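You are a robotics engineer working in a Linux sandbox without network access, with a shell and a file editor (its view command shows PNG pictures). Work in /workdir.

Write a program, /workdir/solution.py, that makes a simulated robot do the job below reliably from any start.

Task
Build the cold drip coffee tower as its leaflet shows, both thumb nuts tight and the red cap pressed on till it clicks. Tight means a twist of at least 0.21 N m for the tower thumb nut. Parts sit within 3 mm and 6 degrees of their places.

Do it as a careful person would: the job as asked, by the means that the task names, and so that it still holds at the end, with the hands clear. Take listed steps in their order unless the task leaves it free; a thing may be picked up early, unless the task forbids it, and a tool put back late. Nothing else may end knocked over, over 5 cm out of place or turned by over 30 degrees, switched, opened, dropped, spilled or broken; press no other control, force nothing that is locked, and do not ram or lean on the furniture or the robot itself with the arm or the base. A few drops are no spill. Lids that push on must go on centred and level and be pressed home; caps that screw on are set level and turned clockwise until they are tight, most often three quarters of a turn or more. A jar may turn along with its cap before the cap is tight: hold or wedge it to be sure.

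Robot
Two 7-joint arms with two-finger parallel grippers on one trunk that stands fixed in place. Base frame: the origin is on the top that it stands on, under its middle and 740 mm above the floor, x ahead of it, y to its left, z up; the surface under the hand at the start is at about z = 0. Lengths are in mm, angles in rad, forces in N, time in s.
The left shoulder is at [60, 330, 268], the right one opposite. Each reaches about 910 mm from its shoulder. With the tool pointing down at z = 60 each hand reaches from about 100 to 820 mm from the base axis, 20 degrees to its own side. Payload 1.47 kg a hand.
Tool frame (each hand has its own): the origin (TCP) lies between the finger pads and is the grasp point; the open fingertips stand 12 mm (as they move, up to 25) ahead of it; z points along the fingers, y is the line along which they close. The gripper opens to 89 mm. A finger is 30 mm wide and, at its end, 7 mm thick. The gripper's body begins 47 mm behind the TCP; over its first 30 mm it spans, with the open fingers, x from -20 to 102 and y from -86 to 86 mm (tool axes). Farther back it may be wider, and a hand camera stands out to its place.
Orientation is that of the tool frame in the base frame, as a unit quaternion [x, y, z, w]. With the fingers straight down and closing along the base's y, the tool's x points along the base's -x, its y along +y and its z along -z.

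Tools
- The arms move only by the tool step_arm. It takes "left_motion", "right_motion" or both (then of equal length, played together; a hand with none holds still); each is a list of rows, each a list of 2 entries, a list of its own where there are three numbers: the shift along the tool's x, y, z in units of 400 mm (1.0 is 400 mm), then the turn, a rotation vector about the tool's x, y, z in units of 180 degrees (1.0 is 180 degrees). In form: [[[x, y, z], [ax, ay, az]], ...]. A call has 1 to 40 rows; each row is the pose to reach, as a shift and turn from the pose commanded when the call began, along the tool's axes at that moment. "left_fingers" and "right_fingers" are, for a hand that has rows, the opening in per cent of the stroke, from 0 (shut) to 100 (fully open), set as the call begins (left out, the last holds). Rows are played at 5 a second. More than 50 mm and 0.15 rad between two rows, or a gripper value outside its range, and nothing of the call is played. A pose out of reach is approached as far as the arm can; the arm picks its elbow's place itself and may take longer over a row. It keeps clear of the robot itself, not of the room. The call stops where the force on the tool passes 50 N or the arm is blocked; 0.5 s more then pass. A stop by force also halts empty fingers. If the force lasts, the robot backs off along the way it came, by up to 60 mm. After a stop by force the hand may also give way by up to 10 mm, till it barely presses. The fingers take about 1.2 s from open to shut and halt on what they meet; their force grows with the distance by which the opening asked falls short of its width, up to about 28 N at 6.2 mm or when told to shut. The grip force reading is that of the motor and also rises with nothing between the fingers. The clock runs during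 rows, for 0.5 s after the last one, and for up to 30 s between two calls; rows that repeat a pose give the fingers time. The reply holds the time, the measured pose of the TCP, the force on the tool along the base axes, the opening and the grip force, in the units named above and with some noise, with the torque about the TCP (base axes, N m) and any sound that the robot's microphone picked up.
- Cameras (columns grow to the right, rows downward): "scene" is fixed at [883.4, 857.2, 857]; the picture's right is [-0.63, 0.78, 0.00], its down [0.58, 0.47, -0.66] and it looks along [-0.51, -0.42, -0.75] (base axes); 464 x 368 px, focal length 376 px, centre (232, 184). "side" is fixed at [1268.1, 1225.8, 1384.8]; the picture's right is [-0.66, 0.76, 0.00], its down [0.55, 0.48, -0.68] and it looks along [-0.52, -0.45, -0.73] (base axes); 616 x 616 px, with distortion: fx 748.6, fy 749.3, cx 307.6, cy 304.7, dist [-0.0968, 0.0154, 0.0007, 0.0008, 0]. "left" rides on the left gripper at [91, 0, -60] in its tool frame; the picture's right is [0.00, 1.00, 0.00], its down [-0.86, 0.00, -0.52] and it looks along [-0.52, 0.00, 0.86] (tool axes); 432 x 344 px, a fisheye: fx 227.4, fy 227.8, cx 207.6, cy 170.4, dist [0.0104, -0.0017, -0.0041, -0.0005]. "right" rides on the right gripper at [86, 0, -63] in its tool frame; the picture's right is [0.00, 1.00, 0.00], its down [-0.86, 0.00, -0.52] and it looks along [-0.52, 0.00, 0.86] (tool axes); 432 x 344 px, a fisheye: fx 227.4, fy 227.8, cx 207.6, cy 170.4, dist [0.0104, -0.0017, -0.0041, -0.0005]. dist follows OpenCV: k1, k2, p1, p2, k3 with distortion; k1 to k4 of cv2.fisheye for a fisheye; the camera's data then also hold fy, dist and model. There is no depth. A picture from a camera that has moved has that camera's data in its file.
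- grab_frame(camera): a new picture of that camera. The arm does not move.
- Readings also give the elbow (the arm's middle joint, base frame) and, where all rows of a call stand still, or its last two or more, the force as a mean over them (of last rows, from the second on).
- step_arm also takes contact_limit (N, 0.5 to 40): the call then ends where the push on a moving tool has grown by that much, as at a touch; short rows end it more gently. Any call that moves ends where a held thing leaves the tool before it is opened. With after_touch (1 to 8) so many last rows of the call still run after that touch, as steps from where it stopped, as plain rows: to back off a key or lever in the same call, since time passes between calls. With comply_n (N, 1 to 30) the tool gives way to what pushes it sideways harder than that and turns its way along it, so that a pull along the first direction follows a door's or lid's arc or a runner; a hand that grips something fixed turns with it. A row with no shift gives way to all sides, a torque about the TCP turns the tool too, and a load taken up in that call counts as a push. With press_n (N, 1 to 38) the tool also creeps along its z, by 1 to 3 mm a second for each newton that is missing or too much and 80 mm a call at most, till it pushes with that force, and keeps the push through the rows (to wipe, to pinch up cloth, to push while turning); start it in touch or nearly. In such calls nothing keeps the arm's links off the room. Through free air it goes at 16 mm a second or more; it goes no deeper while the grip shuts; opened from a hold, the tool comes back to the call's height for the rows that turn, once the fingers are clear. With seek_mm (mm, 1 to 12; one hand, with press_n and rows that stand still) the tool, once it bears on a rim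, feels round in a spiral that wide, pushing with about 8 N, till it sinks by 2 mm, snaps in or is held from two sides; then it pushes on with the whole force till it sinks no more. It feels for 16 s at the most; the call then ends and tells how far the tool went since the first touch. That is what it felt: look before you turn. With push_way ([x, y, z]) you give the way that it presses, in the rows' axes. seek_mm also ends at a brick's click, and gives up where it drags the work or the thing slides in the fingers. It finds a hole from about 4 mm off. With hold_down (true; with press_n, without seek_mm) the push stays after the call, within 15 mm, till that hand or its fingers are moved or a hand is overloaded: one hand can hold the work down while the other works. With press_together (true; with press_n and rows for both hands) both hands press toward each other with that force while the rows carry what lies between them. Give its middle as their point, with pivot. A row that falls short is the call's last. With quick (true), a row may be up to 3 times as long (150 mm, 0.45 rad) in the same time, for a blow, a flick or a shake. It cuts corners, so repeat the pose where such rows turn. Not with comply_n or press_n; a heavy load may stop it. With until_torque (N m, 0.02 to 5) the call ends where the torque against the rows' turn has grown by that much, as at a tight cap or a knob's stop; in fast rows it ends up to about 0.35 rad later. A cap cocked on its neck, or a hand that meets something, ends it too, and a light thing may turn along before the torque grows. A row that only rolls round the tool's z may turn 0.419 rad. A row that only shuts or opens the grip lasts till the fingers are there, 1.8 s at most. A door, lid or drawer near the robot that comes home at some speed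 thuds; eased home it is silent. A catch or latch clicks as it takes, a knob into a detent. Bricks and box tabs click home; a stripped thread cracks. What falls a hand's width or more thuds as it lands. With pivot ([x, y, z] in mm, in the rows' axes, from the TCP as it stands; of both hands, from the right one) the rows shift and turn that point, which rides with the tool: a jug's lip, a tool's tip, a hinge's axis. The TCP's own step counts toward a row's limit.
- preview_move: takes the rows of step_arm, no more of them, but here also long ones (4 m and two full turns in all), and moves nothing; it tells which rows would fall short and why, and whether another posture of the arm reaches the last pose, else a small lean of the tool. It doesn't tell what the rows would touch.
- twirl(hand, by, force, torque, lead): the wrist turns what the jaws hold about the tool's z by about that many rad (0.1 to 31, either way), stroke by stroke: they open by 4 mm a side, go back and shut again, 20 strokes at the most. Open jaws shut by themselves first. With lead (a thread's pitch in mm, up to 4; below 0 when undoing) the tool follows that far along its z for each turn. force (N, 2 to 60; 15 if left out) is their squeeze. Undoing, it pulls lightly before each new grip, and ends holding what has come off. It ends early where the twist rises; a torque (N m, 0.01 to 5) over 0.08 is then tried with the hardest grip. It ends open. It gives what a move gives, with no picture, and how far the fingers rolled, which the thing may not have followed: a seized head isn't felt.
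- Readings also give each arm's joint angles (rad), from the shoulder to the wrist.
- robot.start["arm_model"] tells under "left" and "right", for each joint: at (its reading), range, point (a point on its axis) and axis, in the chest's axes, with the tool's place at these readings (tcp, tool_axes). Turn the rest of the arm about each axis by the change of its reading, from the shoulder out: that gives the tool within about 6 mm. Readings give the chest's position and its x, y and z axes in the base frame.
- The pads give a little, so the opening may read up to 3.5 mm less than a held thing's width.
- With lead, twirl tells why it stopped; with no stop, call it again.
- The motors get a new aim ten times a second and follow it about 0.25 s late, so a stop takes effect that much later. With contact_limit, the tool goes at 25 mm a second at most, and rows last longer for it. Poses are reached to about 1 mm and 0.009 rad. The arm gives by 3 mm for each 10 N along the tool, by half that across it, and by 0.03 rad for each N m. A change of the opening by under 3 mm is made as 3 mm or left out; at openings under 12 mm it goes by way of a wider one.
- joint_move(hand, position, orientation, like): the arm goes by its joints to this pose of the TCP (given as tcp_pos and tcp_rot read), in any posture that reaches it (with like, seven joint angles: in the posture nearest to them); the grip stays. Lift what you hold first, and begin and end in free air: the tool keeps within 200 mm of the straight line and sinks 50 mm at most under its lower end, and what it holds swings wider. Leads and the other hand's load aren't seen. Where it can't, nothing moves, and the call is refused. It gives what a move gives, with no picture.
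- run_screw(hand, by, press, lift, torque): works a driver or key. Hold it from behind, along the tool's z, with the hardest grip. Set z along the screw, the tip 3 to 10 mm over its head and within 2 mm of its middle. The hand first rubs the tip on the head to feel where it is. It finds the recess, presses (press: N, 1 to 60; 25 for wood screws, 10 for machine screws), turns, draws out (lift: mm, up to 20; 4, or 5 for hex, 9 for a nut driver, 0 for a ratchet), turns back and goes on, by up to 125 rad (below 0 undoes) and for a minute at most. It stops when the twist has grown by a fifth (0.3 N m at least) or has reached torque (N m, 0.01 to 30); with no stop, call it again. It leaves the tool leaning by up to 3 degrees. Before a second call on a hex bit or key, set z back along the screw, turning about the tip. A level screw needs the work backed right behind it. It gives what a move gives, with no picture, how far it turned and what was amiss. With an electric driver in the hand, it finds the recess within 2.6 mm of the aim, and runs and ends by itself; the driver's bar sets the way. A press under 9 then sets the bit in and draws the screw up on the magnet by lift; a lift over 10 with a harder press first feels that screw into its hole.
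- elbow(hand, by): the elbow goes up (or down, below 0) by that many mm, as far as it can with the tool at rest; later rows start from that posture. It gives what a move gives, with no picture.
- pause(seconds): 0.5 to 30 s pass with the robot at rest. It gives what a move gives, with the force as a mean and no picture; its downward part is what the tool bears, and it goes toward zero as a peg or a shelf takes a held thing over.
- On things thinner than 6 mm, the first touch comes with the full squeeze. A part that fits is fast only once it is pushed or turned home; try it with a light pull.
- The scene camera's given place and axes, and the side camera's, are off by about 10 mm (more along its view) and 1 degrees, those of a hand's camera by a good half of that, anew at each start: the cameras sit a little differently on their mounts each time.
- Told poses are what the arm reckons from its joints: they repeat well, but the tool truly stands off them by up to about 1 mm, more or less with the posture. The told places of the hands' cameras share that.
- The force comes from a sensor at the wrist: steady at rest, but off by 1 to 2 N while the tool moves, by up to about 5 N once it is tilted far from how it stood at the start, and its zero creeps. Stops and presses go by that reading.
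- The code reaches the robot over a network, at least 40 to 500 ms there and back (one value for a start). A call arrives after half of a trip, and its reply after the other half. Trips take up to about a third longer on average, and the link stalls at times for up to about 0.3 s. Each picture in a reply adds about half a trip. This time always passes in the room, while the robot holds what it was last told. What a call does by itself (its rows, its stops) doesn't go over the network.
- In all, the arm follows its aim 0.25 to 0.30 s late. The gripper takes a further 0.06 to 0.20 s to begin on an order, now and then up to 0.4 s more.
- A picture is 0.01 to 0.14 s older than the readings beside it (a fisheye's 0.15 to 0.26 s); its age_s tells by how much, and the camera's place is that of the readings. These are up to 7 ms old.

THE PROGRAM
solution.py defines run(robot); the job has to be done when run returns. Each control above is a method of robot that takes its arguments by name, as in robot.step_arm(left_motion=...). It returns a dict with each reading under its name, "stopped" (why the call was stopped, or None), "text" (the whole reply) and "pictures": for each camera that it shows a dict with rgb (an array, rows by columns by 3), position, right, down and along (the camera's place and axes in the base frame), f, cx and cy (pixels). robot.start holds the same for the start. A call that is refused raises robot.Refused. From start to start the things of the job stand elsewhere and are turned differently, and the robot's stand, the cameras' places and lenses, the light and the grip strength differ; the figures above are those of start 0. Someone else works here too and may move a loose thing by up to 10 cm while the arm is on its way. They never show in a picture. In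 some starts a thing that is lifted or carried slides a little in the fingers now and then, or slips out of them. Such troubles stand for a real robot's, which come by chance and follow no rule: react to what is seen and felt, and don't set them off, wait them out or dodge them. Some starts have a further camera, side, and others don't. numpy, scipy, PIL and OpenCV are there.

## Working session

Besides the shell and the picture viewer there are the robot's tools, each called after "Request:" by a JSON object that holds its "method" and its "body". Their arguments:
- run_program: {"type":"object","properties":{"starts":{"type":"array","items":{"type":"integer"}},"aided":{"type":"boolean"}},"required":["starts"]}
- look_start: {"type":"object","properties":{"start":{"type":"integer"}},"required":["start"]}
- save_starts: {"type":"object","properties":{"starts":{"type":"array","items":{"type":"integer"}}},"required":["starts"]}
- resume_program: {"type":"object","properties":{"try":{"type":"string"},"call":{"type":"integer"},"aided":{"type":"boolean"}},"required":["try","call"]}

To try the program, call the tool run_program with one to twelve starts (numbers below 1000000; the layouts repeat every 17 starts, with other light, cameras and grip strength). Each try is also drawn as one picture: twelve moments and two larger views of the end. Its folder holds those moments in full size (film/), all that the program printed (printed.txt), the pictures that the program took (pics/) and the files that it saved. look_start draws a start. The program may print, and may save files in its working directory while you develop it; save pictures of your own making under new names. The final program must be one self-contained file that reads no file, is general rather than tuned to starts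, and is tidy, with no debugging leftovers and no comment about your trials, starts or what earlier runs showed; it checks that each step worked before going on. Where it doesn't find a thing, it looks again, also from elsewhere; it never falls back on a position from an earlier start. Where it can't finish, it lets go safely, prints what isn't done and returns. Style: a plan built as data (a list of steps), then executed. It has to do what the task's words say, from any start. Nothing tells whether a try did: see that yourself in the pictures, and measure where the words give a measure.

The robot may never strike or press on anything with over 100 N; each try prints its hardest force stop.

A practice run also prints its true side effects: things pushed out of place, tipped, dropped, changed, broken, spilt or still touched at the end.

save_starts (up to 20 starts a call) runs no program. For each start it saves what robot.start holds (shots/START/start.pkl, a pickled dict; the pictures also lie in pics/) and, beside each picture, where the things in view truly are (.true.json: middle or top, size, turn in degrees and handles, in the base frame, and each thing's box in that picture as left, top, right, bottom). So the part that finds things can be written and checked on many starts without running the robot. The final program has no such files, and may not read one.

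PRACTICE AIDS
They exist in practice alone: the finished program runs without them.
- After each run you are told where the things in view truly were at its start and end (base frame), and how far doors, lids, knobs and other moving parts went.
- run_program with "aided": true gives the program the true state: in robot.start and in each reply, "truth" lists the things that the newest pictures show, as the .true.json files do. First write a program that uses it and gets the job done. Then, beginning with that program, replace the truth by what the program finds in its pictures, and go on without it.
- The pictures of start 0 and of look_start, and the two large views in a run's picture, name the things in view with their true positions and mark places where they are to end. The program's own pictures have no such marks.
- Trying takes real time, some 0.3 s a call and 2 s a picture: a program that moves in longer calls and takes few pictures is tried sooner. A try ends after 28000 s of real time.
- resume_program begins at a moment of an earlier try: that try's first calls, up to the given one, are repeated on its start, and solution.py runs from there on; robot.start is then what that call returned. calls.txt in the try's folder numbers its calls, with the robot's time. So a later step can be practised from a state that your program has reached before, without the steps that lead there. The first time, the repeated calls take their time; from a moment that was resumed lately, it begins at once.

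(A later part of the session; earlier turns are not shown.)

```bash
cd /workdir && cat dev/src/40_space.py dev/src/50_arm.py
```

```text
# ---------------------------------------------------------------- free space and paths

FAR = 60.0
LINK_MARGIN = 18.0
OWN_MARGIN = 30.0
TRAVEL_MARGIN = 18.0
LEEWAY = 5.0
JOINT_COST = np.array([1.0, 1.2, 0.8, 0.8, 0.6, 0.6, 0.25])
DICE = np.random.default_rng(0)


def block(x, y, z0, z1, radius=0.0, half=(0.0, 0.0), yaw=0.0, skin=0.0, bore=0.0):
    """An upright box with rounded corners: a cylinder if it has no sides, a ball if it is all skin."""
    return [x, y, np.cos(yaw), np.sin(yaw), *half, radius, z0, z1, skin, radius - bore if bore else 1e4]


def ball_blocks(balls, extra=0.0):
    return [block(x, y, z, z, skin=r + extra) for x, y, z, r in balls]


def thing_balls(thing):
    """Balls that cover a part, in its own axes."""
    balls = []
    for x, z0, z1, _, radius in thing.shape.tubes:
        layers = int(np.ceil((z1 - z0) / 12))
        half = (z1 - z0) / layers / 2
        for z in z0 + half * (2 * np.arange(layers) + 1):
            if radius < 16:
                balls.append((x, 0, z, np.hypot(radius, half)))
            else:
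                balls += [(*([x, 0, z] + (radius - 7) * heading(a)), 10) for a in np.arange(10) * np.pi / 5]
    return np.array(balls + [(*np.mean(box, 0), 14) for box in thing.shape.boxes])


def laden_balls(opening, part, hold):
    """Balls of a hand and of the part that it holds, in tool axes."""
    held = thing_balls(part)
    return np.vstack([hand_balls(opening), np.column_stack([hold(held[:, :3]), held[:, 3]])])


def thing_blocks(thing):
    pose = thing.pose
    if pose.tilt > 0.1:
        balls = thing_balls(thing)
        return ball_blocks(np.column_stack([pose(balls[:, :3]), balls[:, 3]]), -2)
    z = pose.p[2]
    blocks = [block(*pose([x, 0, 0])[:2], z + z0, z + z1, radius, bore=bore)
              for x, z0, z1, bore, radius in thing.shape.tubes]
    return blocks + [block(*pose(np.add(low, high) / 2)[:2], z + low[2], z + high[2], 0, np.subtract(high, low)[:2] / 2,
                           pose.yaw) for low, high in thing.shape.boxes]


def distances(points, blocks):
    x, y, cos, sin, half_u, half_v, radius, z0, z1, skin, wall = blocks.T
    dx, dy, z = points[..., :1] - x, points[..., 1:2] - y, points[..., 2:3]
    u, v = np.abs(dx * cos + dy * sin) - half_u, np.abs(dy * cos - dx * sin) - half_v
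    side = np.hypot(np.maximum(u, 0), np.maximum(v, 0)) + np.minimum(np.maximum(u, v), 0) - radius
    side, height = np.maximum(side, -side - wall), np.maximum(z - z1, z0 - z)
    return np.hypot(np.maximum(side, 0), np.maximum(height, 0)) + np.minimum(np.maximum(side, height), 0) - skin


def gaps(balls, blocks):
    """For each set of balls, its least distance from the blocks (FAR at most)."""
    balls, blocks = np.asarray(balls, np.float32), np.asarray(blocks, np.float32).reshape(-1, 11)
    middle = balls[..., :3].mean(-2, keepdims=True)
    extent = (np.linalg.norm(balls[..., :3] - middle, axis=-1) + balls[..., 3]).max(-1)
    near = (distances(middle, blocks)[:, 0] < extent[:, None] + FAR).any(0)
    return (distances(balls, blocks[near]) - balls[..., 3:]).min((-2, -1), initial=FAR)


def hand_gaps(poses, balls, blocks):
    return gaps([np.column_stack([pose(balls[:, :3]), balls[:, 3]]) for pose in poses], blocks)


class Space:
    """The joint angles at which one arm is clear of the blocks and of itself; close: the hand may touch the blocks."""

    def __init__(self, chain, hand, blocks, close=False):
        bare, load = np.split(hand, [len(hand_balls(0))])
        self.bulk = np.vstack([bare[bare[:, 3] > 6], load - [0, 0, 0, OWN_MARGIN - 12]])
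        self.chain, self.hand, self.close = chain, self.bulk if close else np.vstack([self.bulk, hand]), close
        x, y, z = chain.shoulder
        self.blocks, self.leeway = np.array(blocks), LEEWAY
        self.column = np.array([block(x, y, 0, 25, 66), block(x, y, 25, z, 52)])

    def spare(self, q):
        """By how many mm each posture is clear beyond the margins."""
        links, hand = self.chain.balls(np.atleast_2d(q), self.hand)
        inner, outer = links[:, :10], np.concatenate([links[:, -4:], hand[:, :len(self.bulk)]], 1)
        apart = np.linalg.norm(inner[:, :, None, :3] - outer[:, None, :, :3], axis=-1)
        own = np.minimum((apart - inner[:, :, None, 3] - outer[:, None, :, 3]).min((1, 2)), gaps(outer, self.column))
        spare = np.minimum(gaps(links[:, 2:], self.blocks) - LINK_MARGIN, own - OWN_MARGIN)
        return spare if self.close else np.minimum(spare, gaps(hand[:, len(self.bulk):], self.blocks) - TRAVEL_MARGIN)

    def admits(self, q):
        return (self.spare(q) > -self.leeway) & (self.chain.slack(q) > 0)

    def track(self, q, poses):
        """The postures along a run of tool poses, as far as the arm can follow it and stays clear."""
        postures = self.chain.follow(q, poses)
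        return postures[np.cumprod(self.admits(postures)) > 0] if len(postures) else postures

    def swivel(self, a, b, pose):
        """Small steps from one posture to another with the tool at rest, or None."""
        count = int(np.abs(b - a) @ JOINT_COST / 0.35) + 1
        way = [a]
        for left in range(count, 0, -1):
            way += list(self.track(way[-1] + (b - way[-1]) / left, [pose]))
        steps = np.abs(np.diff(way, axis=0)) @ JOINT_COST
        return way if len(way) > count and steps.max() < 0.6 and np.abs(way)[:, 1].min() > PLUMB else None

    def passes(self, a, b, floor=0.0):
        count = int(np.abs(b - a) @ [600, 600, 400, 500, 300, 300, 110] / 22) + 4
        q = np.linspace(a, b, count)
        return all(self.spare(q[k::4]).min() >= floor for k in (2, 0, 1, 3))

    def freed(self, q, along):
        """A clear posture near this one, reached by sliding across the direction of travel; or None."""
        for _ in range(20):
            q = np.clip(q, self.chain.low + 0.03, self.chain.high - 0.03)
            spare, *nudged = self.spare(q + 0.02 * np.eye(8, 7, -1))
            if spare > 3:
                return q
            slope = (np.array(nudged) - spare) / 0.02
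            push = slope / JOINT_COST ** 2
            push -= along * (push @ along)
            push *= (9 - spare) / max(push @ slope, 1e-6)
            q = q + push * 0.25 / max(np.abs(push) @ JOINT_COST, 0.25)
        return None

    def bent(self, a, b, floor, depth, via=None):
        """Waypoints of the line from a to b, bent out of what is in its way at the worst place or at via; or None."""
        if via is None:
            if self.passes(a, b, floor):
                return [a, b]
            line = np.linspace(a, b, 14)[2:-2]
            via = line[self.spare(line).argmin()]
        via = self.freed(via, unit(b - a)) if depth else None
        first = via is not None and self.bent(a, via, floor, depth - 1)
        second = first and self.bent(via, b, floor, depth - 1)
        return first + second[1:] if second else None

    def path(self, start, goal):
        """Waypoints from start to goal, by the direct line or else by a chance detour; or None."""
        floor = min(self.spare([start, goal]).min() - 1, 0)
        detours = [start + DICE.uniform(0.2, 0.8) * (goal - start) + DICE.normal(size=7) * size for size in np.linspace(0.2, 1, 60)]
        way = next(filter(None, (self.bent(start, goal, floor, 5, via) for via in [None] + detours)), None)
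        return way and self.shortened(way, floor)

    def shortened(self, way, floor):
        for _ in range(3):
            k = 1
            while k < len(way) - 1:
                before, after = way[k - 1], way[k + 1]
                if self.passes(before, after, floor):
                    del way[k]
                    continue
                nearer = (2 * way[k] + before + after) / 4
                if self.spare(nearer)[0] > 0 and self.passes(before, nearer, floor) and self.passes(nearer, after, floor):
                    way[k] = nearer
                k += 1
        return way


# ---------------------------------------------------------------- the arms

class Link:
    """The robot's controls, its latest readings and what it has heard."""

    def __init__(self, robot):
        self.robot, self.reading, self.heard = robot, robot.start, ""

    def call(self, control, **arguments):
        try:
            reply = getattr(self.robot, control)(**arguments)
        except self.robot.Refused as refusal:
            raise Refusal(f"{control} was refused: {refusal}") from refusal
        if "left_tcp_pos" in reply:
            self.reading = reply
        self.heard += str(reply.get("heard", ""))
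        return reply

    @property
    def clicked(self):
        return "snap" in self.heard or "click" in self.heard


class Arm:
    """One arm. aim: the tool's commanded pose. load: the part that it holds. hold: that part's pose in tool axes."""

    def __init__(self, link, side):
        start = link.robot.start
        self.link, self.side = link, side
        self.mount = Mount(*[self.tool.inv() @ told_pose(start["pictures"][side])] * 2)
        self.chain = Chain(start["arm_model"][side], Pose(np.array(start["chest position"], float)))
        self.aim, self.rest, self.before = self.tool, self.q, self.q
        self.load, self.hold, self.width, self.rest_tilt = None, None, 0.0, 0.0
        self.views, self.still = [], True
        self.shunned = []

    def read(self, name):
        return np.array(self.link.reading[f"{self.side}_{name}"], float)

    @property
    def q(self):
        return self.read("joint angles")

    @property
    def tool(self):
        return Pose(self.read("tcp_pos"), Rotation.from_quat(self.read("tcp_rot")).as_matrix())

    @property
    def opening(self):
        return float(self.read("opening"))

    @property
    def holding(self):
        return self.opening > 0.4 * self.width

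    def grip(self, part):
        """Notes that the fingers have shut on a part."""
        self.load, self.hold, self.width = part, self.tool.inv() @ part.pose, self.opening
        self.rest_tilt = part.pose.tilt * (part.pose.tilt > 0.5)

    def reach(self, point):
        return np.linalg.norm((point - self.chain.shoulder)[..., :2], axis=-1)

    def bearing(self, point):
        return angle_about(UP, heading(0), point - self.chain.shoulder)

    def shuns(self, postures):
        """Which of the postures are like one in which a move has failed."""
        return np.any([np.zeros(len(postures))] + [self.chain.apart(postures, bad) < 50 for bad in self.shunned], 0)

    def hand(self):
        """Balls of the hand and of what it holds, in tool axes."""
        return laden_balls(self.opening, self.load, self.hold) if self.load else hand_balls(self.opening)

    def order(self, control, aim, **arguments):
        """Gives a control that takes the tool to a new aim; tells why it stopped short, or None."""
        self.before = self.q
        reply = self.link.call(control, **arguments)
        stopped = reply["stopped"] or next((f"blocked, {line}" for line in reply if "leant on" in line), None)
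        self.aim = self.tool if stopped or np.linalg.norm(self.tool.p - aim.p) > 3 else aim
        self.still = False
        if self.load:
            self.load.pose = self.tool @ self.hold
            if stopped and "left the tool" in stopped:
                self.width = np.inf
            if not self.holding:
                raise Slip(f"the {self.load.kind} slipped out of the fingers")
            if abs(self.opening - self.width) > 2.2:
                self.width = self.opening
                raise Trouble(f"the {self.load.kind} has slid in the fingers")
        return stopped

    def glide_through(self, poses, opening=None, **options):
        """Moves the tool through poses, five a second; tells why it stopped short, or None."""
        start, shift = self.aim, poses[-1].p - self.aim.p
        ways = [start.inv() @ pose for pose in poses]
        options[f"{self.side}_motion"] = [[list(way.p / 400), list(turn_of(way.R) / np.pi)] for way in ways]
        if opening is not None:
            options[f"{self.side}_fingers"] = float(np.clip(100 * opening / WIDEST, 0, 100))
        stopped = self.order("step_arm", poses[-1], **options)
        if stopped and "row's line" in stopped:
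            self.aim = start.toward(poses[-1], (self.tool.p - start.p) @ shift / max(shift @ shift, 1e-6))
        return stopped

    def glide(self, goal, step=30.0, rest=0, **options):
        """Moves the tool along a straight line and rests there for some rows."""
        step = max(step, np.linalg.norm(goal.p - self.aim.p) / (38 - rest))
        stopped = self.glide_through(stepped([self.aim, goal], step) + [goal] * rest, **options)
        self.still = rest > 0 and not stopped
        return stopped

    def expect(self, goal, stopped):
        if stopped or np.linalg.norm(self.tool.p - goal.p) > 6:
            self.shunned.append(self.q)
            if "blocked" in (stopped or ""):
                back = self.before - self.q
                self.take_posture(self.q + back * 0.2 / max(np.abs(back).max(), 0.2))
            raise Trouble(f"the {self.side} hand did not get where it was sent ({stopped or 'out of reach'})")

    def move(self, goal, **options):
        """A glide that is to meet nothing."""
        self.expect(goal, self.glide(goal, **options))

    def tour(self, poses):
        """Goes through poses, which are to meet nothing."""
        for first in range(0, len(poses), 22):
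            rows = poses[first:first + 22]
            self.expect(rows[-1], self.glide_through(rows))

    def fingers(self, opening):
        self.glide(self.aim, opening=opening, rest=2 + int(abs(opening - self.opening) / 14))

    def take_posture(self, q):
        """Goes to a posture nearby by the joints or, if that is refused, through the tool's poses on the way."""
        pose = self.chain.pose(q)
        try:
            return self.order("joint_move", pose, hand=self.side, position=list(pose.p), like=list(q),
                              orientation=list(Rotation.from_matrix(pose.R).as_quat()))
        except Refusal:
            return self.glide_through(stepped([self.aim] + [self.chain.pose(each) for each in np.linspace(self.q, q, 7)[1:]], 35))

    def swing(self, way):
        """Follows waypoints of joint angles in short legs; tells whether the arm kept to them."""
        for a, b in zip(way, way[1:]):
            legs = int(np.abs(b - a) @ JOINT_COST / 1.2) + 1
            for q in np.linspace(a, b, legs + 1)[1:]:
                self.expect(self.chain.pose(q), self.take_posture(q))
                if self.chain.apart(self.q, q) > 30:
                    return False
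        return not way or abs(self.q[0] - way[-1][0]) < 0.35

    def look(self):
        """A picture, once the hand has been still for long enough."""
        if not self.still:
            self.link.call("pause", seconds=0.5)
            self.still = True
        picture = self.link.call("grab_frame", camera=self.side)["pictures"][self.side]
        return View(picture, self.mount, self.tool, self.opening)
```

```bash
cd /workdir && cat dev/src/55_bench.py dev/src/60_scout.py
```

```text
# ---------------------------------------------------------------- the bench: where things are and how a hand gets there

LOOSE_TOP = 92.0
WALL_TRIM = 35.0
CARRY_STEP = 16.0
TRUNK = [block(0, 0, 0, 60, 55), block(-35, 0, 60, 135, 10, (70, 45))] + [
    block(22 - 0.245 * z, 0, z, z, skin=32) for z in range(140, 1000, 30)]
UNSEEN_ROOM = [block(1280, 0, 0, 280, half=(1000, 3000)), block(-1190, 0, 0, 2000, half=(1000, 3000))]


def level(height):
    return [block(0, 0, -100, height, half=(3000, 3000))]


def headroom(poses, hand, blocks):
    """How far a hand has to rise from each pose to be free to travel over blocks that stand on the table."""
    rises = np.full(len(poses), 315.0)
    for less in (160, 80, 40, 20, 10, 5):
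        free = hand_gaps([pose.raised(dz - less) for pose, dz in zip(poses, rises)], hand, blocks) > TRAVEL_MARGIN + 2
        rises -= less * free
    return rises


def awkwardness(swivels):
    """A posture is easiest with the wrist in the arm's plane, and nearly as easy with the wrist turned right over."""
    return np.minimum(0.5 * np.abs(swivels), 0.3 + 0.5 * (np.pi - np.abs(swivels)))


@dataclass(frozen=True)
class Approach:
    """A way straight down to a goal of the tool, from one posture to another."""
    cost: float
    goal: Pose
    top: np.ndarray
    bottom: np.ndarray


class Bench:
    """What stands on the table, and the two arms, of which one works while the other rests."""

    def __init__(self, robot):
        self.link = Link(robot)
        self.arms = [Arm(self.link, side) for side in HANDS]
        self.top, self.room = None, UNSEEN_ROOM
        self.loose, self.tower, self.furniture = [], [], []
        self.missing = BOLD_PARTS + FINE_PARTS
        self.cramped = False    # whether narrower ways have to do

    @property
    def things(self):
        return self.tower + self.loose + self.furniture

    @property
    def base(self):
        return self.tower[0]

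    def other(self, arm):
        return self.arms[arm is self.arms[0]]

    def handiest(self, point):
        """The arms, the one for which a point is neither near nor far first."""
        return sorted(self.arms, key=lambda arm: abs(arm.reach(point) - 420))

    def floor_space(self, points):
        """How far points of the table top are from its edges and from the robot's feet."""
        feet = [TRUNK[0]] + [block(*arm.chain.shoulder[:2], 0, 25, 66) for arm in self.arms]
        tall = np.array([self.top, *feet]) + 1e4 * (np.eye(11)[8] - np.eye(11)[7])
        room = distances(points, tall)
        return np.minimum(-room[..., 0], room[..., 1:].min(-1))

    def besides(self, *parts):
        return [thing for thing in self.things if thing not in parts]

    def clutter(self, without=()):
        return [each for thing in self.besides(*without) for each in thing_blocks(thing)]

    def blocks(self, arm, without=()):
        """All that an arm is to keep clear of, but for the table."""
        other = self.other(arm)
        x, y, z = other.chain.shoulder
        links, hand = other.chain.balls(other.rest[None], hand_balls(WIDEST))
        blocks = TRUNK + self.room + [block(x, y, 0, z, 64)] + self.clutter([arm.load, *without])
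        return blocks + ball_blocks(links[0], 15) + ball_blocks(hand[0][hand[0, :, 3] > 6], 25)

    def air(self, arm, hand):
        """The space in which an arm travels fast: over the height of the loose parts, wherever these may be."""
        return Space(arm.chain, hand, self.blocks(arm) + level(LOOSE_TOP))

    def rise(self, arm):
        dz, = headroom([arm.aim], arm.hand(), self.clutter([arm.load]) + level(LOOSE_TOP))
        if dz:
            arm.glide(arm.aim.raised(dz), step=CARRY_STEP if arm.load else 30)

    def make_way(self, arm):
        """Takes the other arm to its place of rest."""
        other = self.other(arm)
        if other.chain.apart(other.q, other.rest) > 20:
            self.swing(other, other.rest)

    def travel(self, arm, q):
        self.make_way(arm)
        self.swing(arm, q)

    def swing(self, arm, q):
        self.rise(arm)
        air = self.air(arm, arm.hand())
        arm.shunned.append(q)
        for _ in range(3):
            way = air.path(arm.q, q)
            if way is None:
                break
            if arm.swing(way):
                arm.shunned.pop()
                return
        raise Trouble(f"there is no free path for the {arm.side} arm")

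    def posture(self, arm, pose):
        """The easiest free posture for a pose in free air, or None."""
        postures, swivels = arm.chain.solve(pose)
        if not len(postures):
            return None
        free = self.air(arm, arm.hand()).spare(postures) > 3
        costs = 2 * awkwardness(swivels) + 0.3 * np.abs(postures - arm.q) @ JOINT_COST + 0.1 / (arm.chain.slack(postures) + 0.1)
        return postures[free][costs[free].argmin()] if free.any() else None

    def park(self, arm):
        """Picks the arm's place of rest, as far out to its own side as there is room, and takes it there."""
        outward = np.sign(arm.chain.shoulder[1])
        for bearing in outward * np.arange(1.0, -0.1, -0.2):
            spot = arm.chain.shoulder + 380 * heading(bearing) + 200 * UP
            q = self.posture(arm, Pose(spot, fingers_down(bearing)))
            if q is not None:
                self.swing(arm, q)
                break
        arm.rest = arm.q

    def approaches(self, arm, goals, bare, laden, part):
        """Ways to come straight down from free air to one of the goals (tool poses), the best first.

        bare: the hand's balls near the goal, where it may touch the part. laden: those with what it carries.
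        """
        chain, blocks, air = arm.chain, self.blocks(arm, [part]), self.air(arm, laden)
        numbers = [k for k, gap in enumerate(hand_gaps(goals, bare, level(0))) if gap > 1 and len(chain.solve(goals[k].raised(30))[0])]
        if not numbers:
            return []
        options, (least_gap, least_spare) = [], (0.5, -10) if self.cramped else (2, -4)
        for number, dz in zip(numbers, headroom([goals[k] for k in numbers], laden, self.clutter([arm.load]) + level(LOOSE_TOP))):
            gap = hand_gaps([goals[number].raised(z) for z in np.arange(0, dz + 12, 12)], bare, blocks).min()
            tops, swivels = chain.solve(goals[number].raised(dz))
            if gap > least_gap and len(tops):
                options += [(q, number, dz, 8 / gap + awkwardness(swivel))
                            for q, swivel, spare in zip(tops, swivels, air.spare(tops)) if spare > least_spare]
        if not options:
            return []
        tops, numbers, rises, costs = (np.array(column) for column in zip(*options))
        places, axes = (np.array([getattr(goals[k], name) for k in numbers]) for name in "pR")
        near, q, fine, checked = Space(chain, bare, blocks + level(0), close=True), tops, ~arm.shuns(tops), [tops]
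        for share in np.linspace(1, 0, 7)[1:]:
            q, there = chain.pursue(q, places + np.outer(share * (rises + 4) - 4, UP), axes)
            fine &= there & ~arm.shuns(q)
            checked.append(q)
        spare, slack = (np.min([measure(each) for each in checked[::3]], 0) for measure in (near.spare, chain.slack))
        costs += 0.15 / (np.maximum(slack, 0) + 0.06) + 6 / np.maximum(spare + 7, 1)
        fine &= (spare > least_spare) & (slack > 0.02)
        return [Approach(costs[k], goals[numbers[k]], tops[k], q[k]) for k in np.argsort(costs) if fine[k]]

    def roll_room(self, arm, q, goal, hand, part):
        """How far a hand can roll back and forth about a goal at a part, from a posture."""
        blocks, rooms = self.blocks(arm, [part]), []
        for side in (-1, 1):
            poses = [goal @ upright(0, 0, 0, side * angle) for angle in np.arange(8) * 0.2]
            reached = len(Space(arm.chain, hand, blocks, close=True).track(q, poses))
            rooms.append(0.2 * max(np.cumprod(hand_gaps(poses, hand, blocks) > 2)[:reached].sum() - 1, 0))
        return rooms

    def lanes(self, arm, first, last, hand, part):
        """Runs of tool poses that carry a part between two postures: short, low and far from the table's edge first."""
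        start, end = arm.chain.pose(first), arm.chain.pose(last)
        sweep = wrap(arm.bearing(end.p) - arm.bearing(start.p))
        rolled = sweep + last[6] - first[6]
        twist = rolled + wrap(angle_about(UP, start.R[:, 1], end.R[:, 1]) - rolled)
        untwisted = Pose(end.p, spin(UP, -twist) @ end.R)
        unknown = level(LOOSE_TOP if self.missing else 16)
        shares = np.linspace(0, 1, 8 + int(np.linalg.norm(end.p - start.p) / 25))
        found = []
        for bulge in (0, -70, -140, 70, 150):
            reaches = np.interp(shares, [0, 1], [arm.reach(start.p), arm.reach(end.p)]) + bulge * np.sin(np.pi * shares)
            poses = [Pose(arm.chain.shoulder * FLAT + reach * heading(arm.bearing(start.p) + share * sweep),
                          spin(UP, share * twist) @ start.toward(untwisted, share).R) for share, reach in zip(shares, reaches)]
            heights = headroom([pose.raised(60) for pose in poses], hand, self.clutter([part]) + unknown) + 60
            heights[[0, -1]] = np.maximum(heights[[0, -1]], [start.p[2], end.p[2]])
            heights = np.max([heights, np.r_[heights[1:], 0], np.r_[0, heights[:-1]]], 0)
            heights = np.minimum(np.maximum.accumulate(heights), np.maximum.accumulate(heights[::-1])[::-1])
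            places = np.array([pose.p for pose in poses])
            length = 100 + np.linalg.norm(np.diff(places, axis=0), axis=1).sum()
            risk = length * np.mean(heights + 3 * np.maximum(150 - self.floor_space(places), 0))
            found.append((risk, [pose.raised(z) for pose, z in zip(poses, heights)]))
        return [stepped([start, *poses, end], CARRY_STEP) for _, poses in sorted(found, key=lambda lane: lane[0])]

    def haul(self, arm, first, last, drop, hand, part, leeway=LEEWAY):
        """How to carry a part between two postures: tool poses, postures that swivel the elbow, more poses; or None.

        Any other posture will do for the last one if the tool can go down by drop from there.
        """
        space = Space(arm.chain, hand, self.blocks(arm, [part]) + level(0), close=True)
        space.leeway = max(leeway, 1 - space.spare(first)[0])
        fixtures, end = self.blocks(arm, self.things), arm.chain.pose(last)
        descent = stepped([end, end.raised(-drop)], 30)
        for poses in self.lanes(arm, first, last, hand, part):
            if hand_gaps(poses, hand, fixtures).min() < 3:
                continue
            out = space.track(first, poses + descent)
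            if len(out) == len(poses + descent) and not arm.shuns(out[len(poses):]).any():
                return poses, [], []
            out, back = out[:len(poses)], space.track(last, poses[::-1])[::-1]
            skipped = len(poses) - len(back)
            meetings = sorted(range(skipped, len(out)), key=lambda k: np.abs(out[k] - back[k - skipped]) @ JOINT_COST)
            for k in meetings[:12:4]:
                swivel = space.swivel(out[k], back[k - skipped], poses[k])
                if swivel:
                    return poses[:k + 1], swivel, poses[k + 1:]
        return None


# ---------------------------------------------------------------- looking for the parts

SURVEY_SPOTS = {"right": (400, -200), "left": (400, 380)}
SURVEY_HEIGHT = 420.0
FOUND, FAINT, GONE = 0.38, 0.22, -0.3    # scores of a thing's outline on a chart
BORNE_OUT, CONVINCING = 0.28, 0.42       # agreement of a thing's edges with a picture
FRAME = ("base", "shelf", "sleeve", "nut")


class Scout:
    """Finds the table, the leaflet and the parts, and keeps the bench's record of them true."""

    def __init__(self, bench):
        self.bench, self.last_seen = bench, {}

    def look_round(self, arm, spot, height, count):
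        """Pictures all round from over a spot."""
        bearing = arm.bearing(np.array([*spot, 0]))
        yaws = bearing - np.sign(arm.q[6] + 1e-9) * np.linspace(-np.pi, np.pi, 2 * count + 1)[1::2]
        views = []
        for yaw in yaws:
            q = self.bench.posture(arm, Pose(np.array([*spot, height]), fingers_down(yaw)))
            if q is not None:
                self.bench.travel(arm, q)
                if arm.opening < WIDEST - 1:
                    arm.fingers(WIDEST)
                views.append(arm.look())
        return views

    def survey(self):
        bench = self.bench
        for arm in bench.arms[::-1]:
            arm.views = self.look_round(arm, SURVEY_SPOTS[arm.side], SURVEY_HEIGHT, 4)
            arm.rest = arm.q
            if not arm.views:
                raise Trouble(f"the {arm.side} hand has no room to look round")
            arm.mount.paint = table_paint(arm.views)
            place_camera(arm.views)
        views = bench.arms[0].views + bench.arms[1].views
        self.find_room(Chart(views, (300, 300), 1000, 8))
        for kinds, cell in ((BOLD_PARTS, 5), (BOLD_PARTS + FINE_PARTS, 3.5)):
            chart = Chart(views, bench.top[:2], 770, cell)
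            for thing in bench.things:
                chart.explain(thing)
            self.identify(chart, kinds)
            for arm in bench.arms[::-1]:
                calibrate(arm.views, bench.tower + bench.loose, (5, 3, 2, 1.5))
        for arm in bench.arms[::-1]:
            bench.park(arm)

    def find_room(self, chart):
        """The table top, the wall along its back edge and the leaflet's easel."""
        bench = self.bench
        bare = cv2.morphologyEx(np.uint8(chart.bare), cv2.MORPH_OPEN, np.ones((4, 4)))
        count, labels, stats, _ = cv2.connectedComponentsWithStats(cv2.morphologyEx(bare, cv2.MORPH_CLOSE, np.ones((7, 7))))
        if count < 2:
            raise Trouble("the table top was not seen")
        cells = chart.ground[labels == 1 + stats[1:, cv2.CC_STAT_AREA].argmax()]
        centre, sides, degrees = cv2.minAreaRect(np.float32(cells[:, :2]))
        along = np.pi / 2 + wrap(np.radians(degrees) - np.pi / 2 * (sides[0] > sides[1]), np.pi)
        table = upright(*centre, 0, along)
        bench.top = block(*centre, 0, 0, half=(max(sides) / 2, min(sides) / 2), yaw=along)
        bench.room = [block(*table([0, min(sides) / 2 + 1000 - WALL_TRIM, 0])[:2], 0, 2000, half=(3000, 1000), yaw=along)]
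        easels = [upright(0, 0, 0, along + skew) for skew in np.radians(np.arange(-21, 22, 3))]
        score, leaflet = max(chart.search("leaflet", easels, bench.floor_space(chart.ground) > 0, 3),
                             key=lambda trial: trial[0], default=(0, None))
        if score > 0.25:
            bench.furniture.append(leaflet)

    def identify(self, chart, kinds, fallen=False, least=FOUND):
        """Searches a chart for those of these kinds that are missing."""
        bench = self.bench
        allowed = bench.floor_space(chart.ground) > 0
        for kind in kinds:
            if kind not in bench.missing:
                continue
            trials = [trial for poses in stances(kind, fallen)
                      for trial in chart.search(kind, poses, allowed, 5 if COLOURS[kind] is BRASS else 2)]
            for score, thing in sorted(trials, key=lambda trial: -trial[0]):
                if score > least and score + 0.05 > self.rival_score(chart, thing):
                    chart.explain(thing)
                    bench.missing.remove(kind)
                    (bench.tower if kind == "base" else bench.loose).append(thing)
                    break

    def rival_score(self, chart, thing):
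        """How well another missing part of the same colour fits at a thing's place."""
        rivals = {kind for kind in self.bench.missing if kind != thing.kind and COLOURS[kind] is COLOURS[thing.kind] is BRASS}
        return max((chart.match(Thing(kind, upright(*thing.pose.p[:2])), chart.layers(kind), 10)[0] for kind in rivals), default=0)

    def forget(self, part):
        if part in self.bench.loose:
            self.bench.loose.remove(part)
            self.bench.missing.append(part.kind)
            self.last_seen[part.kind] = part.pose.p * FLAT

    def take_stock(self, views, centre, reach, wanted=None):
        """Drops the loose parts that the pictures show to be gone (or the wanted one, unless it shows); gives their chart."""
        bench = self.bench
        chart = Chart(views, centre, reach, reach / 100)
        for thing in bench.tower + bench.furniture:
            chart.explain(thing)
        for part in [part for part in bench.loose if np.abs(part.pose.p[:2] - centre[:2]).max() < reach]:
            score, pose = chart.match(part, chart.layers(part.kind), 8)
            if part is wanted and score > (FOUND if part.pose.tilt < 0.5 else FAINT):
                part.pose = pose
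            elif (part is wanted or score < GONE) and self.refit(views, part, 10)[0] < BORNE_OUT:
                self.forget(part)
        for part in bench.loose:
            chart.explain(part)
        return chart

    def look_over(self, spot, height):
        """Pictures all round from as nearly over a spot as an arm gets."""
        for arm in self.bench.handiest(spot):
            away = (spot - arm.chain.shoulder) * FLAT
            post = arm.chain.shoulder + unit(away) * np.clip(np.linalg.norm(away), 280, 600)
            views = self.look_round(arm, post[:2], height, 3)
            if len(views) > 1:
                return views
        return []

    def hunt(self, kind):
        """Looks for a missing part where it was last seen and all over the table, and then again for faint signs of it."""
        bench, wanted = self.bench, self.bench.missing.count(kind)
        x, y, cos, sin, length, depth = bench.top[:6]
        spots = [upright(x, y, 0, np.arctan2(sin, cos))([u * length, v * depth, 0])
                 for v in (-0.45, 0.3) for u in (-0.15, 0.25, -0.6, 0.6)]
        if kind in self.last_seen:
            near = self.last_seen[kind]
            spots = [near] + sorted(spots, key=lambda spot: np.linalg.norm(spot - near))
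        for least, spot in itertools.product((FOUND, FAINT), spots):
            views = self.look_over(spot, 300) or self.look_over(spot, SURVEY_HEIGHT)
            if views:
                chart, known = self.take_stock(views, spot, 330), list(bench.loose)
                self.identify(chart, BOLD_PARTS + FINE_PARTS, True, least)
                for part in bench.loose[len(known):]:
                    self.examine(part, views)
            if bench.missing.count(kind) < wanted:
                return

    def examine(self, part, far_views):
        """Finds out from close by which way up a part rests."""
        middle, others = part.pose(np.vstack(pieces(part.kind))).mean(0) * FLAT, self.bench.besides(part)
        views = self.look_over(middle, 140) or self.look_over(middle, 200) or far_views
        chart = Chart(views, middle, 150, 2)
        for thing in others:
            chart.explain(thing)
        layers, verdicts = chart.layers(part.kind), []
        for poses in stances(part.kind, fallen=True):
            matches = sorted((chart.match(Thing(part.kind, pose.shifted(middle)), layers, 30) for pose in poses),
                             key=lambda match: -match[0])
            for score, pose in matches[:4]:
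                borne, pose = best_fit(views, part.kind, [pose], standing(Thing(part.kind, pose), 10), others, (6, 4, 2.5, 1.5))
                verdicts.append((borne + 0.5 * score + 0.02 * (pose.tilt < 0.1), score > FOUND or borne > BORNE_OUT, pose))
        _, real, part.pose = max(verdicts, key=lambda verdict: verdict[0])
        if not real:
            self.forget(part)

    def refit(self, views, part, stray):
        """Fits a part on the table to pictures, from several places along the line of sight; gives agreement and pose."""
        toward = unit((views[0].camera.p - part.pose.p) * FLAT)
        poses = [part.pose.shifted(by * toward) for by in (0, -4, 4)]
        return best_fit(views, part.kind, poses, standing(part, stray), self.bench.besides(part))

    def measure(self, view, part, stray):
        _, part.pose = self.refit([view], part, stray)

    def follow_tower(self, view):
        """Measures the base anew, together with the frame that is built on it; all the tower's parts move along."""
        bench = self.bench
        seats = [bench.base.pose.inv() @ part.pose for part in bench.tower]
        shapes = [(part.shape if part.kind in FRAME else Shape(part.shape.tubes)).moved(*seat.p[::2])
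                  for part, seat in zip(bench.tower, seats)]
        before, others = bench.base.pose, bench.besides(*bench.tower)

        def fitted(pose):
            whole = Thing("base", upright(*pose.p[:2], 0, pose.yaw), sum(shapes, Shape()))
            edges = fit([(view, whole)], {whole: np.array([3, 3, 0.5, 0, 0, 0.03])}, others, (6, 4, 2.5, 1.5, 1.5))
            return agreement(edges), whole.pose

        score, pose = fitted(before)
        if score < BORNE_OUT:
            chart = Chart([view], before.p, 280, 3)
            layers = chart.layers("base")
            matches = [chart.match(Thing("base", before @ upright(0, 0, 0, yaw)), layers, 120) for yaw in np.arange(-5, 6) / 10]
            score, pose = fitted(max(matches, key=lambda match: match[0])[1])
        if score >= BORNE_OUT:
            for part, seat in zip(bench.tower, seats):
                part.pose = upright(*pose(seat.p), pose.yaw + seat.yaw)
        if np.linalg.norm(bench.base.pose.p - before.p) > 15:
            raise Trouble("the tower has moved")
```

```bash
cd /workdir && cat dev/src/70_build.py
```

```text
# ---------------------------------------------------------------- handling the parts

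@dataclass(frozen=True)
class Grip:
    width: float
    height: float          # over the part's foot: of the fingertips if it stands, of the pads if it lies on its side
    flange: float = 0.0    # the height that the fingers must stay above


GRIPS = {
    "carafe": Grip(58, 26), "shelf": Grip(16.5, 2), "cup": Grip(48.4, 33, 30), "sieve": Grip(11.2, 52.5),
    "spreader": Grip(52, 2), "sleeve": Grip(22, 48), "nut": Grip(30, 2), "jar": Grip(58.4, 36),
    "valve": Grip(7.8, 60), "lid": Grip(58, 7.5), "cap": Grip(21.4, 2.5),
}
SIDE_GRIPS = {
    "carafe": Grip(58, 34), "cup": Grip(48.4, 53), "sieve": Grip(8, 33), "spreader": Grip(52, 20), "sleeve": Grip(15.6, 38),
    "nut": Grip(30, 20), "jar": Grip(58.4, 45), "valve": Grip(7.8, 37), "lid": Grip(58, 21), "cap": Grip(21.4, 16),
}
YAWS = np.radians(np.arange(0, 360, 15))
PITCHES = (0, 0.25, -0.25, 0.5, -0.5)
SEARCH = [radius * heading(2 * np.pi * k / count) for radius, count in ((1.2, 6), (2.3, 10), (3.4, 14)) for k in range(count)]
ROOM_TO_TAKE, ROOM_TO_LEAVE = 18.0, 8.0
HOVER = 18.0
STRAINED = 1.8
HEADLONG = 2.5
LEAD = 1.25 / (2 * np.pi)    # of the posts' thread, in mm a radian
TWIST = 0.28
UNLIKENESS = np.float32([0.1, 0, 0.4, 0, 0.5, 0.1, 0.08])


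@dataclass(frozen=True)
class Grasp:
    """The tool's pose in a part's axes (standing for all the part's likenesses) and the width between the fingers."""
    tool: Pose
    width: float
    most_room: float = ROOM_TO_TAKE

    def opening(self, room):
        return min(self.width + min(room, self.most_room), WIDEST)


def grasp_at(tips, axes, width):
    return Grasp(Pose(tips, axes) @ Pose(-fingertip(width) * UP), width)


def leaning_grasp(grip, yaw, pitch):
    """A grasp across a part's axis; where the fingers have to stay high for their lean, their lower half grips."""
    axes, least = fingers_down(yaw, pitch), grip.flange + 2 + 15 * abs(np.sin(pitch))
    aside = 6 * np.sign(axes[2, 0]) * (least > grip.height + 4)
    return grasp_at(max(grip.height, least) * UP + aside * heading(yaw), axes, grip.width)


def grasps(kind):
    """The grasps with which a part can be fitted into the tower."""
    grip = GRIPS[kind]
    if kind == "shelf":
        return [grasp_at(28.6 * heading(at) + grip.height * UP, fingers_down(at + side * np.pi / 2), grip.width)
                for at, side in ((np.radians(80), 1), (np.radians(100), -1))]
    return [leaning_grasp(grip, 0, pitch) for pitch in PITCHES]


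def passing_grasps(kind):
    """Further grasps, good enough to take a part to a better place on the table."""
    grip = GRIPS[kind]
    if kind == "shelf":
        return [leaning_grasp(replace(grip, width=74), yaw, pitch) for pitch in PITCHES for yaw in (0, 0.7, -0.7)]
    return [leaning_grasp(grip, 0, pitch) for pitch in (-0.8, 0.8)]


def side_grasps(part, leans):
    """Grasps across a fallen part that lean toward its top by these angles, with the camera on either side."""
    grip = SIDE_GRIPS[part.kind]
    point = part.pose(grip.height * UP) if part.pose.tilt < HEADLONG else part.pose.p * FLAT + 7 * UP
    toward = angle_about(UP, heading(np.pi / 2), part.pose.R[:, 1])
    found = []
    for lean in leans:
        back, across = (np.sin(angle) * heading(toward) + np.cos(angle) * UP for angle in (lean, lean - np.pi / 2))
        corner = point - (back + across) * min((point[2] - 2) / (back + across)[2], 10)
        found += [Grasp(part.pose.inv() @ grasp_at(corner + 15 * across, axes, grip.width).tool, grip.width, 10)
                  for axes in (fingers_down(toward + np.pi, lean), fingers_down(toward, -lean))]
    return found


def likenesses(kind, pose):
    """The poses that a part cannot be told apart in, as far as a grasp on it stays level."""
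    yaws = (0, np.pi) if kind == "shelf" else YAWS if abs(pose.R[2, 2]) > 0.8 else (0,)
    return [pose @ upright(0, 0, 0, yaw) for yaw in yaws]


def rolled(pose, angle, step, lead=0.0):
    """Poses that roll the tool about its z in steps, and advance it by lead for each radian."""
    return [pose @ upright(0, 0, lead * part, part) for part in np.linspace(0, angle, int(abs(angle) / step) + 2)[1:]]


def roll_of(start, pose):
    return (start.inv() @ pose).yaw


def height_of(thing):
    return thing.pose(np.vstack(pieces(thing.kind)))[:, 2].max()


@dataclass(frozen=True)
class Errand:
    """One arm's way of taking a part from its origin to a place, with its postures over both."""
    arm: Arm
    grasp: Grasp
    origin: Pose
    above: np.ndarray
    place: Pose
    aloft: np.ndarray
    hover: np.ndarray


class Hands:
    """Picks parts up, sets them down and fits them together."""

    def __init__(self, bench, scout):
        self.bench, self.scout = bench, scout

    def ways_to(self, arm, part, poses, grasp, room):
        """Approaches to a grasp on a part at any of these poses."""
        opening = grasp.opening(room)
        return self.bench.approaches(arm, [pose @ grasp.tool for pose in poses], hand_balls(opening),
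                                     laden_balls(opening, part, grasp.tool.inv()), part)

    def errand(self, part, arm, grasp, starts, ends, height):
        """Joins an approach to a part's origin with one to its place, by a lane unless nothing else is left; or None."""
        if not starts or not ends:
            return None
        hold = grasp.tool.inv()
        hand = laden_balls(grasp.width, part, hold)
        firsts, lasts = (np.float32([way.bottom for way in ways]) for ways in (starts, ends))
        costs = np.add.outer([way.cost + 0.03 * np.abs(way.top - arm.q) @ JOINT_COST for way in starts], [way.cost for way in ends])
        costs += np.abs(firsts[:, None] - lasts) @ UNLIKENESS
        for by_air in [False] * 5 + [arm.load or self.bench.cramped]:
            i, j = np.unravel_index(costs.argmin(), costs.shape)
            start, end = starts[i], ends[j]
            hover = arm.chain.follow(end.top, stepped([arm.chain.pose(end.top), end.goal.raised(height)], 30))
            if len(hover) and (by_air or self.bench.haul(arm, start.bottom, hover[-1], height + 4, hand, part)):
                return Errand(arm, grasp, start.goal @ hold, start.top, end.goal @ hold, end.top, hover[-1])
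            costs += 2 * np.outer(*(np.exp(-np.abs(rows - rows[k]) @ JOINT_COST) for rows, k in ((firsts, i), (lasts, j))))
        return None

    def choices(self, part, pose, options, room):
        """The arms and grasps with which a part can be handled at a pose, with their approaches; strained ones last."""
        strained = []
        for grasp in options:
            for arm in self.bench.handiest(pose.p):
                ways = self.ways_to(arm, part, likenesses(part.kind, pose), grasp, room)
                if ways and ways[0].cost < STRAINED + 8 / room:
                    yield arm, grasp, ways
                elif ways:
                    strained.append((arm, grasp, ways))
        yield from sorted(strained, key=lambda choice: choice[2][0].cost)

    def delivery(self, part, origin, height, placers):
        """The errand of the first of the placers that can take a part from an origin, or None."""
        origins = likenesses(part.kind, origin)
        errands = (self.errand(part, arm, grasp, self.ways_to(arm, part, origins, grasp, ROOM_TO_TAKE), ends, height)
                   for arm, grasp, ends in placers)
        return next(filter(None, errands), None)

    def removal(self, part, places, pickers):
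        """The errand of the first of the pickers that can take a part to one of these poses on the table, or None."""
        for arm, grasp, starts in pickers:
            lift = max(2 - hand_gaps([places[0] @ grasp.tool], finger_balls(grasp.width), level(0))[0], 0)
            ends = self.ways_to(arm, part, [place.raised(lift) for place in places], grasp, ROOM_TO_LEAVE)
            errand = lift < 10 and self.errand(part, arm, grasp, starts, ends, HOVER)
            if errand:
                return errand
        return None

    def free_spots(self, part, arms):
        """Bare places of the table, those that are easiest for these arms first."""
        bench = self.bench
        spots = np.array([(x, y, 0.0) for x in range(-100, 800, 50) for y in range(-600, 900, 50)])
        radius = np.ptp(np.vstack(pieces(part.kind)), axis=0).max() / 2
        clutter = np.array(bench.clutter([part]))
        clutter[:, 7] = 0
        room = np.minimum(bench.floor_space(spots) - 40, distances(spots, clutter).min(1)) - radius
        strain = sum((arm.reach(spots) - 420) ** 2 for arm in arms) / 100 ** 2
        order = np.argsort(strain + 150 / np.maximum(room, 1) + np.linalg.norm(spots - part.pose.p, axis=1) / 150)
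        return [upright(*spots[k], yaw) for k in order[room[order] > 20][:12]
                for yaw in ((0, np.pi / 2) if part.kind == "shelf" else (0,))]

    def fetch(self, part, place, height):
        """Brings a part to so high over its place; if no grasp suits both ends, by way of a free spot."""
        options = grasps(part.kind)
        placers, again = itertools.tee(self.choices(part, place, options, ROOM_TO_LEAVE))
        errand = self.delivery(part, part.pose, height, placers)
        if not errand:
            few = 5 if self.bench.cramped else 2
            placers = list(again)[:few]
            pickers = list(itertools.islice(self.choices(part, part.pose, options + passing_grasps(part.kind), ROOM_TO_TAKE), few))
            if not placers or not pickers:
                raise Cramped(f"no arm can {'take' if placers else 'set'} the {part.kind} there")
            for spot in self.free_spots(part, [pickers[0][0], placers[0][0]]):
                errand = self.delivery(part, spot, height, placers)
                passing = errand and self.removal(part, likenesses(part.kind, spot), pickers)
                if passing:
                    self.take(part, passing)
                    self.set_down(passing.arm, passing.place)
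                    break
            else:
                raise Cramped(f"there is no room to pass the {part.kind} on")
        self.take(part, errand)
        return errand

    def stand_up(self, part):
        """Gives a fallen part a quarter turn toward upright, or else lays it down where and how that is easier."""
        side = SIDE_TILTS[part.kind]
        tilts = (side, np.pi) if part.pose.tilt > HEADLONG else (0, side)
        for tilt, leans in zip(tilts, ((0.8, 1.0, 0.6), (0, 0.35, -0.35))):
            pickers = list(itertools.islice(self.choices(part, part.pose, side_grasps(part, leans), ROOM_TO_TAKE), 6))
            for spot in self.free_spots(part, [pickers[0][0]])[:6] if pickers else []:
                yaws = pickers[0][0].bearing(spot.p) + np.pi + np.arange(-2, 3) * 0.4 if tilt == tilts[1] else YAWS
                errand = self.removal(part, [spot @ resting(part.kind, tilt, yaw) for yaw in yaws], pickers)
                if errand:
                    self.take(part, errand)
                    self.set_down(errand.arm, errand.place)
                    return self.scout.forget(part)
        raise Cramped(f"no arm can stand the {part.kind} up")

    def take(self, part, errand):
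        """Picks a part up and carries it to over its place."""
        arm, grasp = errand.arm, errand.grasp
        part.pose = errand.origin
        self.bench.travel(arm, errand.above)
        arm.fingers(grasp.opening(ROOM_TO_TAKE))
        try:
            self.close_in(arm, part, grasp)
        except Trouble:
            self.scout.forget(part)
            arm.shunned.append(arm.q)
            raise
        self.scout.measure(arm.look(), part, 3)
        arm.grip(part)
        arm.move(arm.aim.raised(20), step=8)
        self.carry(arm, errand)

    def close_in(self, arm, part, grasp):
        self.confirm(arm, part)
        tips = (part.pose @ grasp.tool)(fingertip(grasp.width) * UP)
        arm.move((part.pose @ grasp.tool).raised(max(height_of(part) - tips[2], 0) + 18), step=20, rest=2)
        self.confirm(arm, part)
        arm.move(part.pose @ grasp.tool, step=5, contact_limit=8)
        arm.fingers(0)
        if abs(arm.opening + 0.8 - grasp.width) > 3:
            raise Trouble(f"the fingers shut to {arm.opening:.0f} mm on the {part.kind}")

    def confirm(self, arm, part):
        """Makes sure from above that a part is where it was, and measures it."""
        view, before = arm.look(), part.pose
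        chart = self.scout.take_stock([view], part.pose.p, 200, part)
        if part not in self.bench.loose:
            raise Trouble(f"the {part.kind} is not where it was")
        self.scout.identify(chart, BOLD_PARTS + FINE_PARTS)
        self.scout.measure(view, part, 10)
        if np.linalg.norm(part.pose.p - before.p) > 12:
            raise Trouble(f"the {part.kind} has moved")

    def carry(self, arm, errand):
        """Takes the held part to just over its place: low and along a lane if there is one, else through free air."""
        hover = arm.chain.pose(errand.hover)
        drop = (hover @ arm.hold).p[2] - errand.place.p[2] + 4
        for leeway in (LEEWAY, LEEWAY, 2 * LEEWAY):
            haul = self.bench.haul(arm, arm.q, errand.hover, drop, arm.hand(), arm.load, leeway)
            if haul:
                before, swivel, after = haul
                arm.tour(before)
                if arm.swing(swivel):
                    return arm.tour(after)
        self.bench.swing(arm, errand.aloft)
        arm.move(hover, step=CARRY_STEP)

    def set_down(self, arm, spot):
        """Sets the held part on the table right under it."""
        part = arm.load
        self.sight_load(arm, arm.look())
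        goal = spot @ arm.hold.inv()
        arm.glide(goal.raised(-min(hand_gaps([goal], finger_balls(arm.opening), level(0))[0] - 1, 5)), step=1.5, contact_limit=4)
        self.let_go(arm)
        part.pose = upright(*spot.p[:2], 0, spot.yaw)

    def put_away(self, arm):
        """Takes the held part to a free spot and leaves it there."""
        self.bench.rise(arm)
        self.sight_load(arm, arm.look())
        self.bench.rise(arm)
        part, hand = arm.load, Grasp(arm.hold.inv(), arm.opening)
        for spot in self.free_spots(part, [arm]):
            places = [spot @ resting(part.kind, arm.rest_tilt, yaw) for yaw in YAWS]
            errand = self.removal(part, places, [(arm, hand, [Approach(0, arm.aim, arm.q, arm.q)])])
            if errand:
                self.carry(arm, errand)
                return self.set_down(arm, errand.place)
        raise Cramped(f"there is no room to put the {part.kind} down")

    def unload(self):
        """As a last resort, lowers what a hand holds onto whatever is under it."""
        for arm in self.bench.arms:
            if arm.load:
                arm.glide(arm.aim.raised(-arm.load.pose.p[2] - 2), step=3, contact_limit=4)
                self.let_go(arm)

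    def let_go(self, arm):
        arm.load = None
        if arm.opening > 3:
            arm.fingers(min(arm.opening + 1 + ROOM_TO_LEAVE, WIDEST))
        arm.move(arm.aim.raised(25), step=10, rest=2)

    def sight_load(self, arm, view):
        """Measures how the held part sits in the fingers, where it may have slid."""
        part, others, held = arm.load, self.bench.besides(arm.load), arm.tool @ arm.hold
        spread = np.array([0.8, 0.8, 1.5, 0.02, 0.02, 0.03 * (part.kind == "shelf")])
        firm, part.pose = best_fit([view], part.kind, [held], spread * [1, 1, 0.07, 1, 1, 1], others)
        slides = [held.raised(-by) for by in (2.5, 5, 7.5, 10)]
        if firm < CONVINCING:
            slides += [held.raised(-by) for by in np.arange(13, height_of(part) - arm.tool.p[2] + 25, 3)]
            slides += [held.shifted(by * arm.tool.R[:, 0]) for by in (-6, -3, 3, 6)]
        score, pose = best_fit([view], part.kind, slides, spread, others)
        if score > firm + 0.05:
            part.pose = pose
        arm.hold = arm.tool.inv() @ part.pose
        return max(firm, score)

    def place_of(self, step):
        base = self.bench.base.pose
        return upright(*base([step.x, 0, 0])[:2], step.seat, base.yaw)

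    def sight(self, arm, step):
        """Measures the held part and what is to take it in one picture, so that the camera's errors cancel.

        Gives the place to aim at: in line with the mate, and as near the base's axis as the play allows.
        """
        bench, view = self.bench, arm.look()
        self.scout.follow_tower(view)
        self.sight_load(arm, view)
        if step.mate == "base":
            return self.place_of(step)
        built = [part for part in bench.tower if part.kind in ("base", step.mate)][-1]
        spread = np.array([1, 1, 0.2, 0, 0, 0.005 * (step.mate == "posts")])
        _, mate = best_fit([view], step.mate, [built.pose], spread, bench.besides(built), (2.5, 1.5, 1.5))
        place = upright(*mate([step.x, 0, 0])[:2], step.seat, mate.yaw)
        off = (self.place_of(step).p - place.p) * FLAT
        return place.shifted(unit(off) * min(np.linalg.norm(off), step.play))

    def seat(self, arm, step, likeness):
        """Lowers the held part into its place, feeling round for the way in wherever it comes to rest too high."""
        twist = upright(0, 0, 0, likeness.yaw - self.bench.base.pose.yaw)
        ledges = np.subtract(step.ledges, step.seat)
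        arm.move((self.sight(arm, step) @ twist @ arm.hold.inv()).raised(ledges[0] + 4), step=3, rest=2)
        place = self.sight(arm, step) @ twist
        arm.move((place @ arm.hold.inv()).raised(ledges[0] + 2), step=3)
        untried, offset, rim = list(SEARCH), np.zeros(3), ledges[0]
        for probe in range(2 * len(SEARCH)):
            goal = (place @ arm.hold.inv()).shifted(offset)
            height = self.lower(arm, goal, ledges)
            if height < min(0.45 * ledges[-1], 8):
                return
            push = arm.read("contact_force") * FLAT
            if height < rim - 5.5:
                untried, rim = [offset + each for each in SEARCH], height
            arm.glide(goal.raised(height + 1.5), step=2)
            if probe % 8 == 2:
                self.sight_load(arm, arm.look())
            elif untried:
                lead = offset + 1.2 * unit(push) if np.linalg.norm(push) > 1.5 else np.mean(untried, 0)
                offset = untried.pop(np.linalg.norm(untried - lead, axis=1).argmin())
            else:
                break
            aside = (place @ arm.hold.inv()).shifted(offset)
            arm.glide(aside.raised(arm.aim.p[2] - aside.p[2]), step=1, contact_limit=4)
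        raise Trouble(f"the {arm.load.kind} does not go in")

    def lower(self, arm, goal, ledges):
        """Goes down toward the goal till something is met, slowly where that may be; gives the height left."""
        slow = [(ledge + 4, ledge - 5) for ledge in ledges] + [(7, -3)]
        heights = [arm.aim.p[2] - goal.p[2]]
        while heights[-1] > -3:
            heights.append(heights[-1] - (1.4 if any(high + 3 > heights[-1] > low for high, low in slow) else 4))
        for first in range(1, len(heights), 38):
            if arm.glide_through([goal.raised(height) for height in heights[first:first + 38]], contact_limit=4):
                break
        return arm.tool.p[2] - goal.p[2]

    def screw(self, arm, nut, middle, way):
        """Turns a nut on stroke by stroke, briskly till near the end of its way; tells whether it has taken the twist."""
        back, forth = self.bench.roll_room(arm, arm.q, middle, arm.hand(), nut)
        stroke, opening, start = back + forth, arm.opening, middle @ upright(0, 0, 0, -back)
        if stroke < 0.7:
            arm.shunned.append(arm.q)
            raise Trouble("the wrist has no room to turn")
        for turned in np.arange(0, way + 12, stroke):
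            arm.expect(start, arm.glide_through([arm.aim] * 2 + rolled(arm.aim, -roll_of(start, arm.aim), 0.4), opening))
            arm.glide(start, opening=0, rest=2)
            if abs(arm.opening + 0.8 - GRIPS["nut"].width) > 3:
                raise Trouble(f"the fingers shut to {arm.opening:.0f} mm on the nut")
            idle = arm.read("moment")[2]
            arm.glide_through(rolled(start, stroke, 0.4 if turned + stroke < way - 5 else 0.15, LEAD), until_torque=0.12)
            for pose in rolled(arm.aim, max(stroke - roll_of(start, arm.aim), 0), 0.06)[:10]:
                if arm.read("moment")[2] - idle > TWIST:
                    return True
                if roll_of(start, pose) < stroke - 0.02:
                    arm.glide_through([pose])
        return False
```

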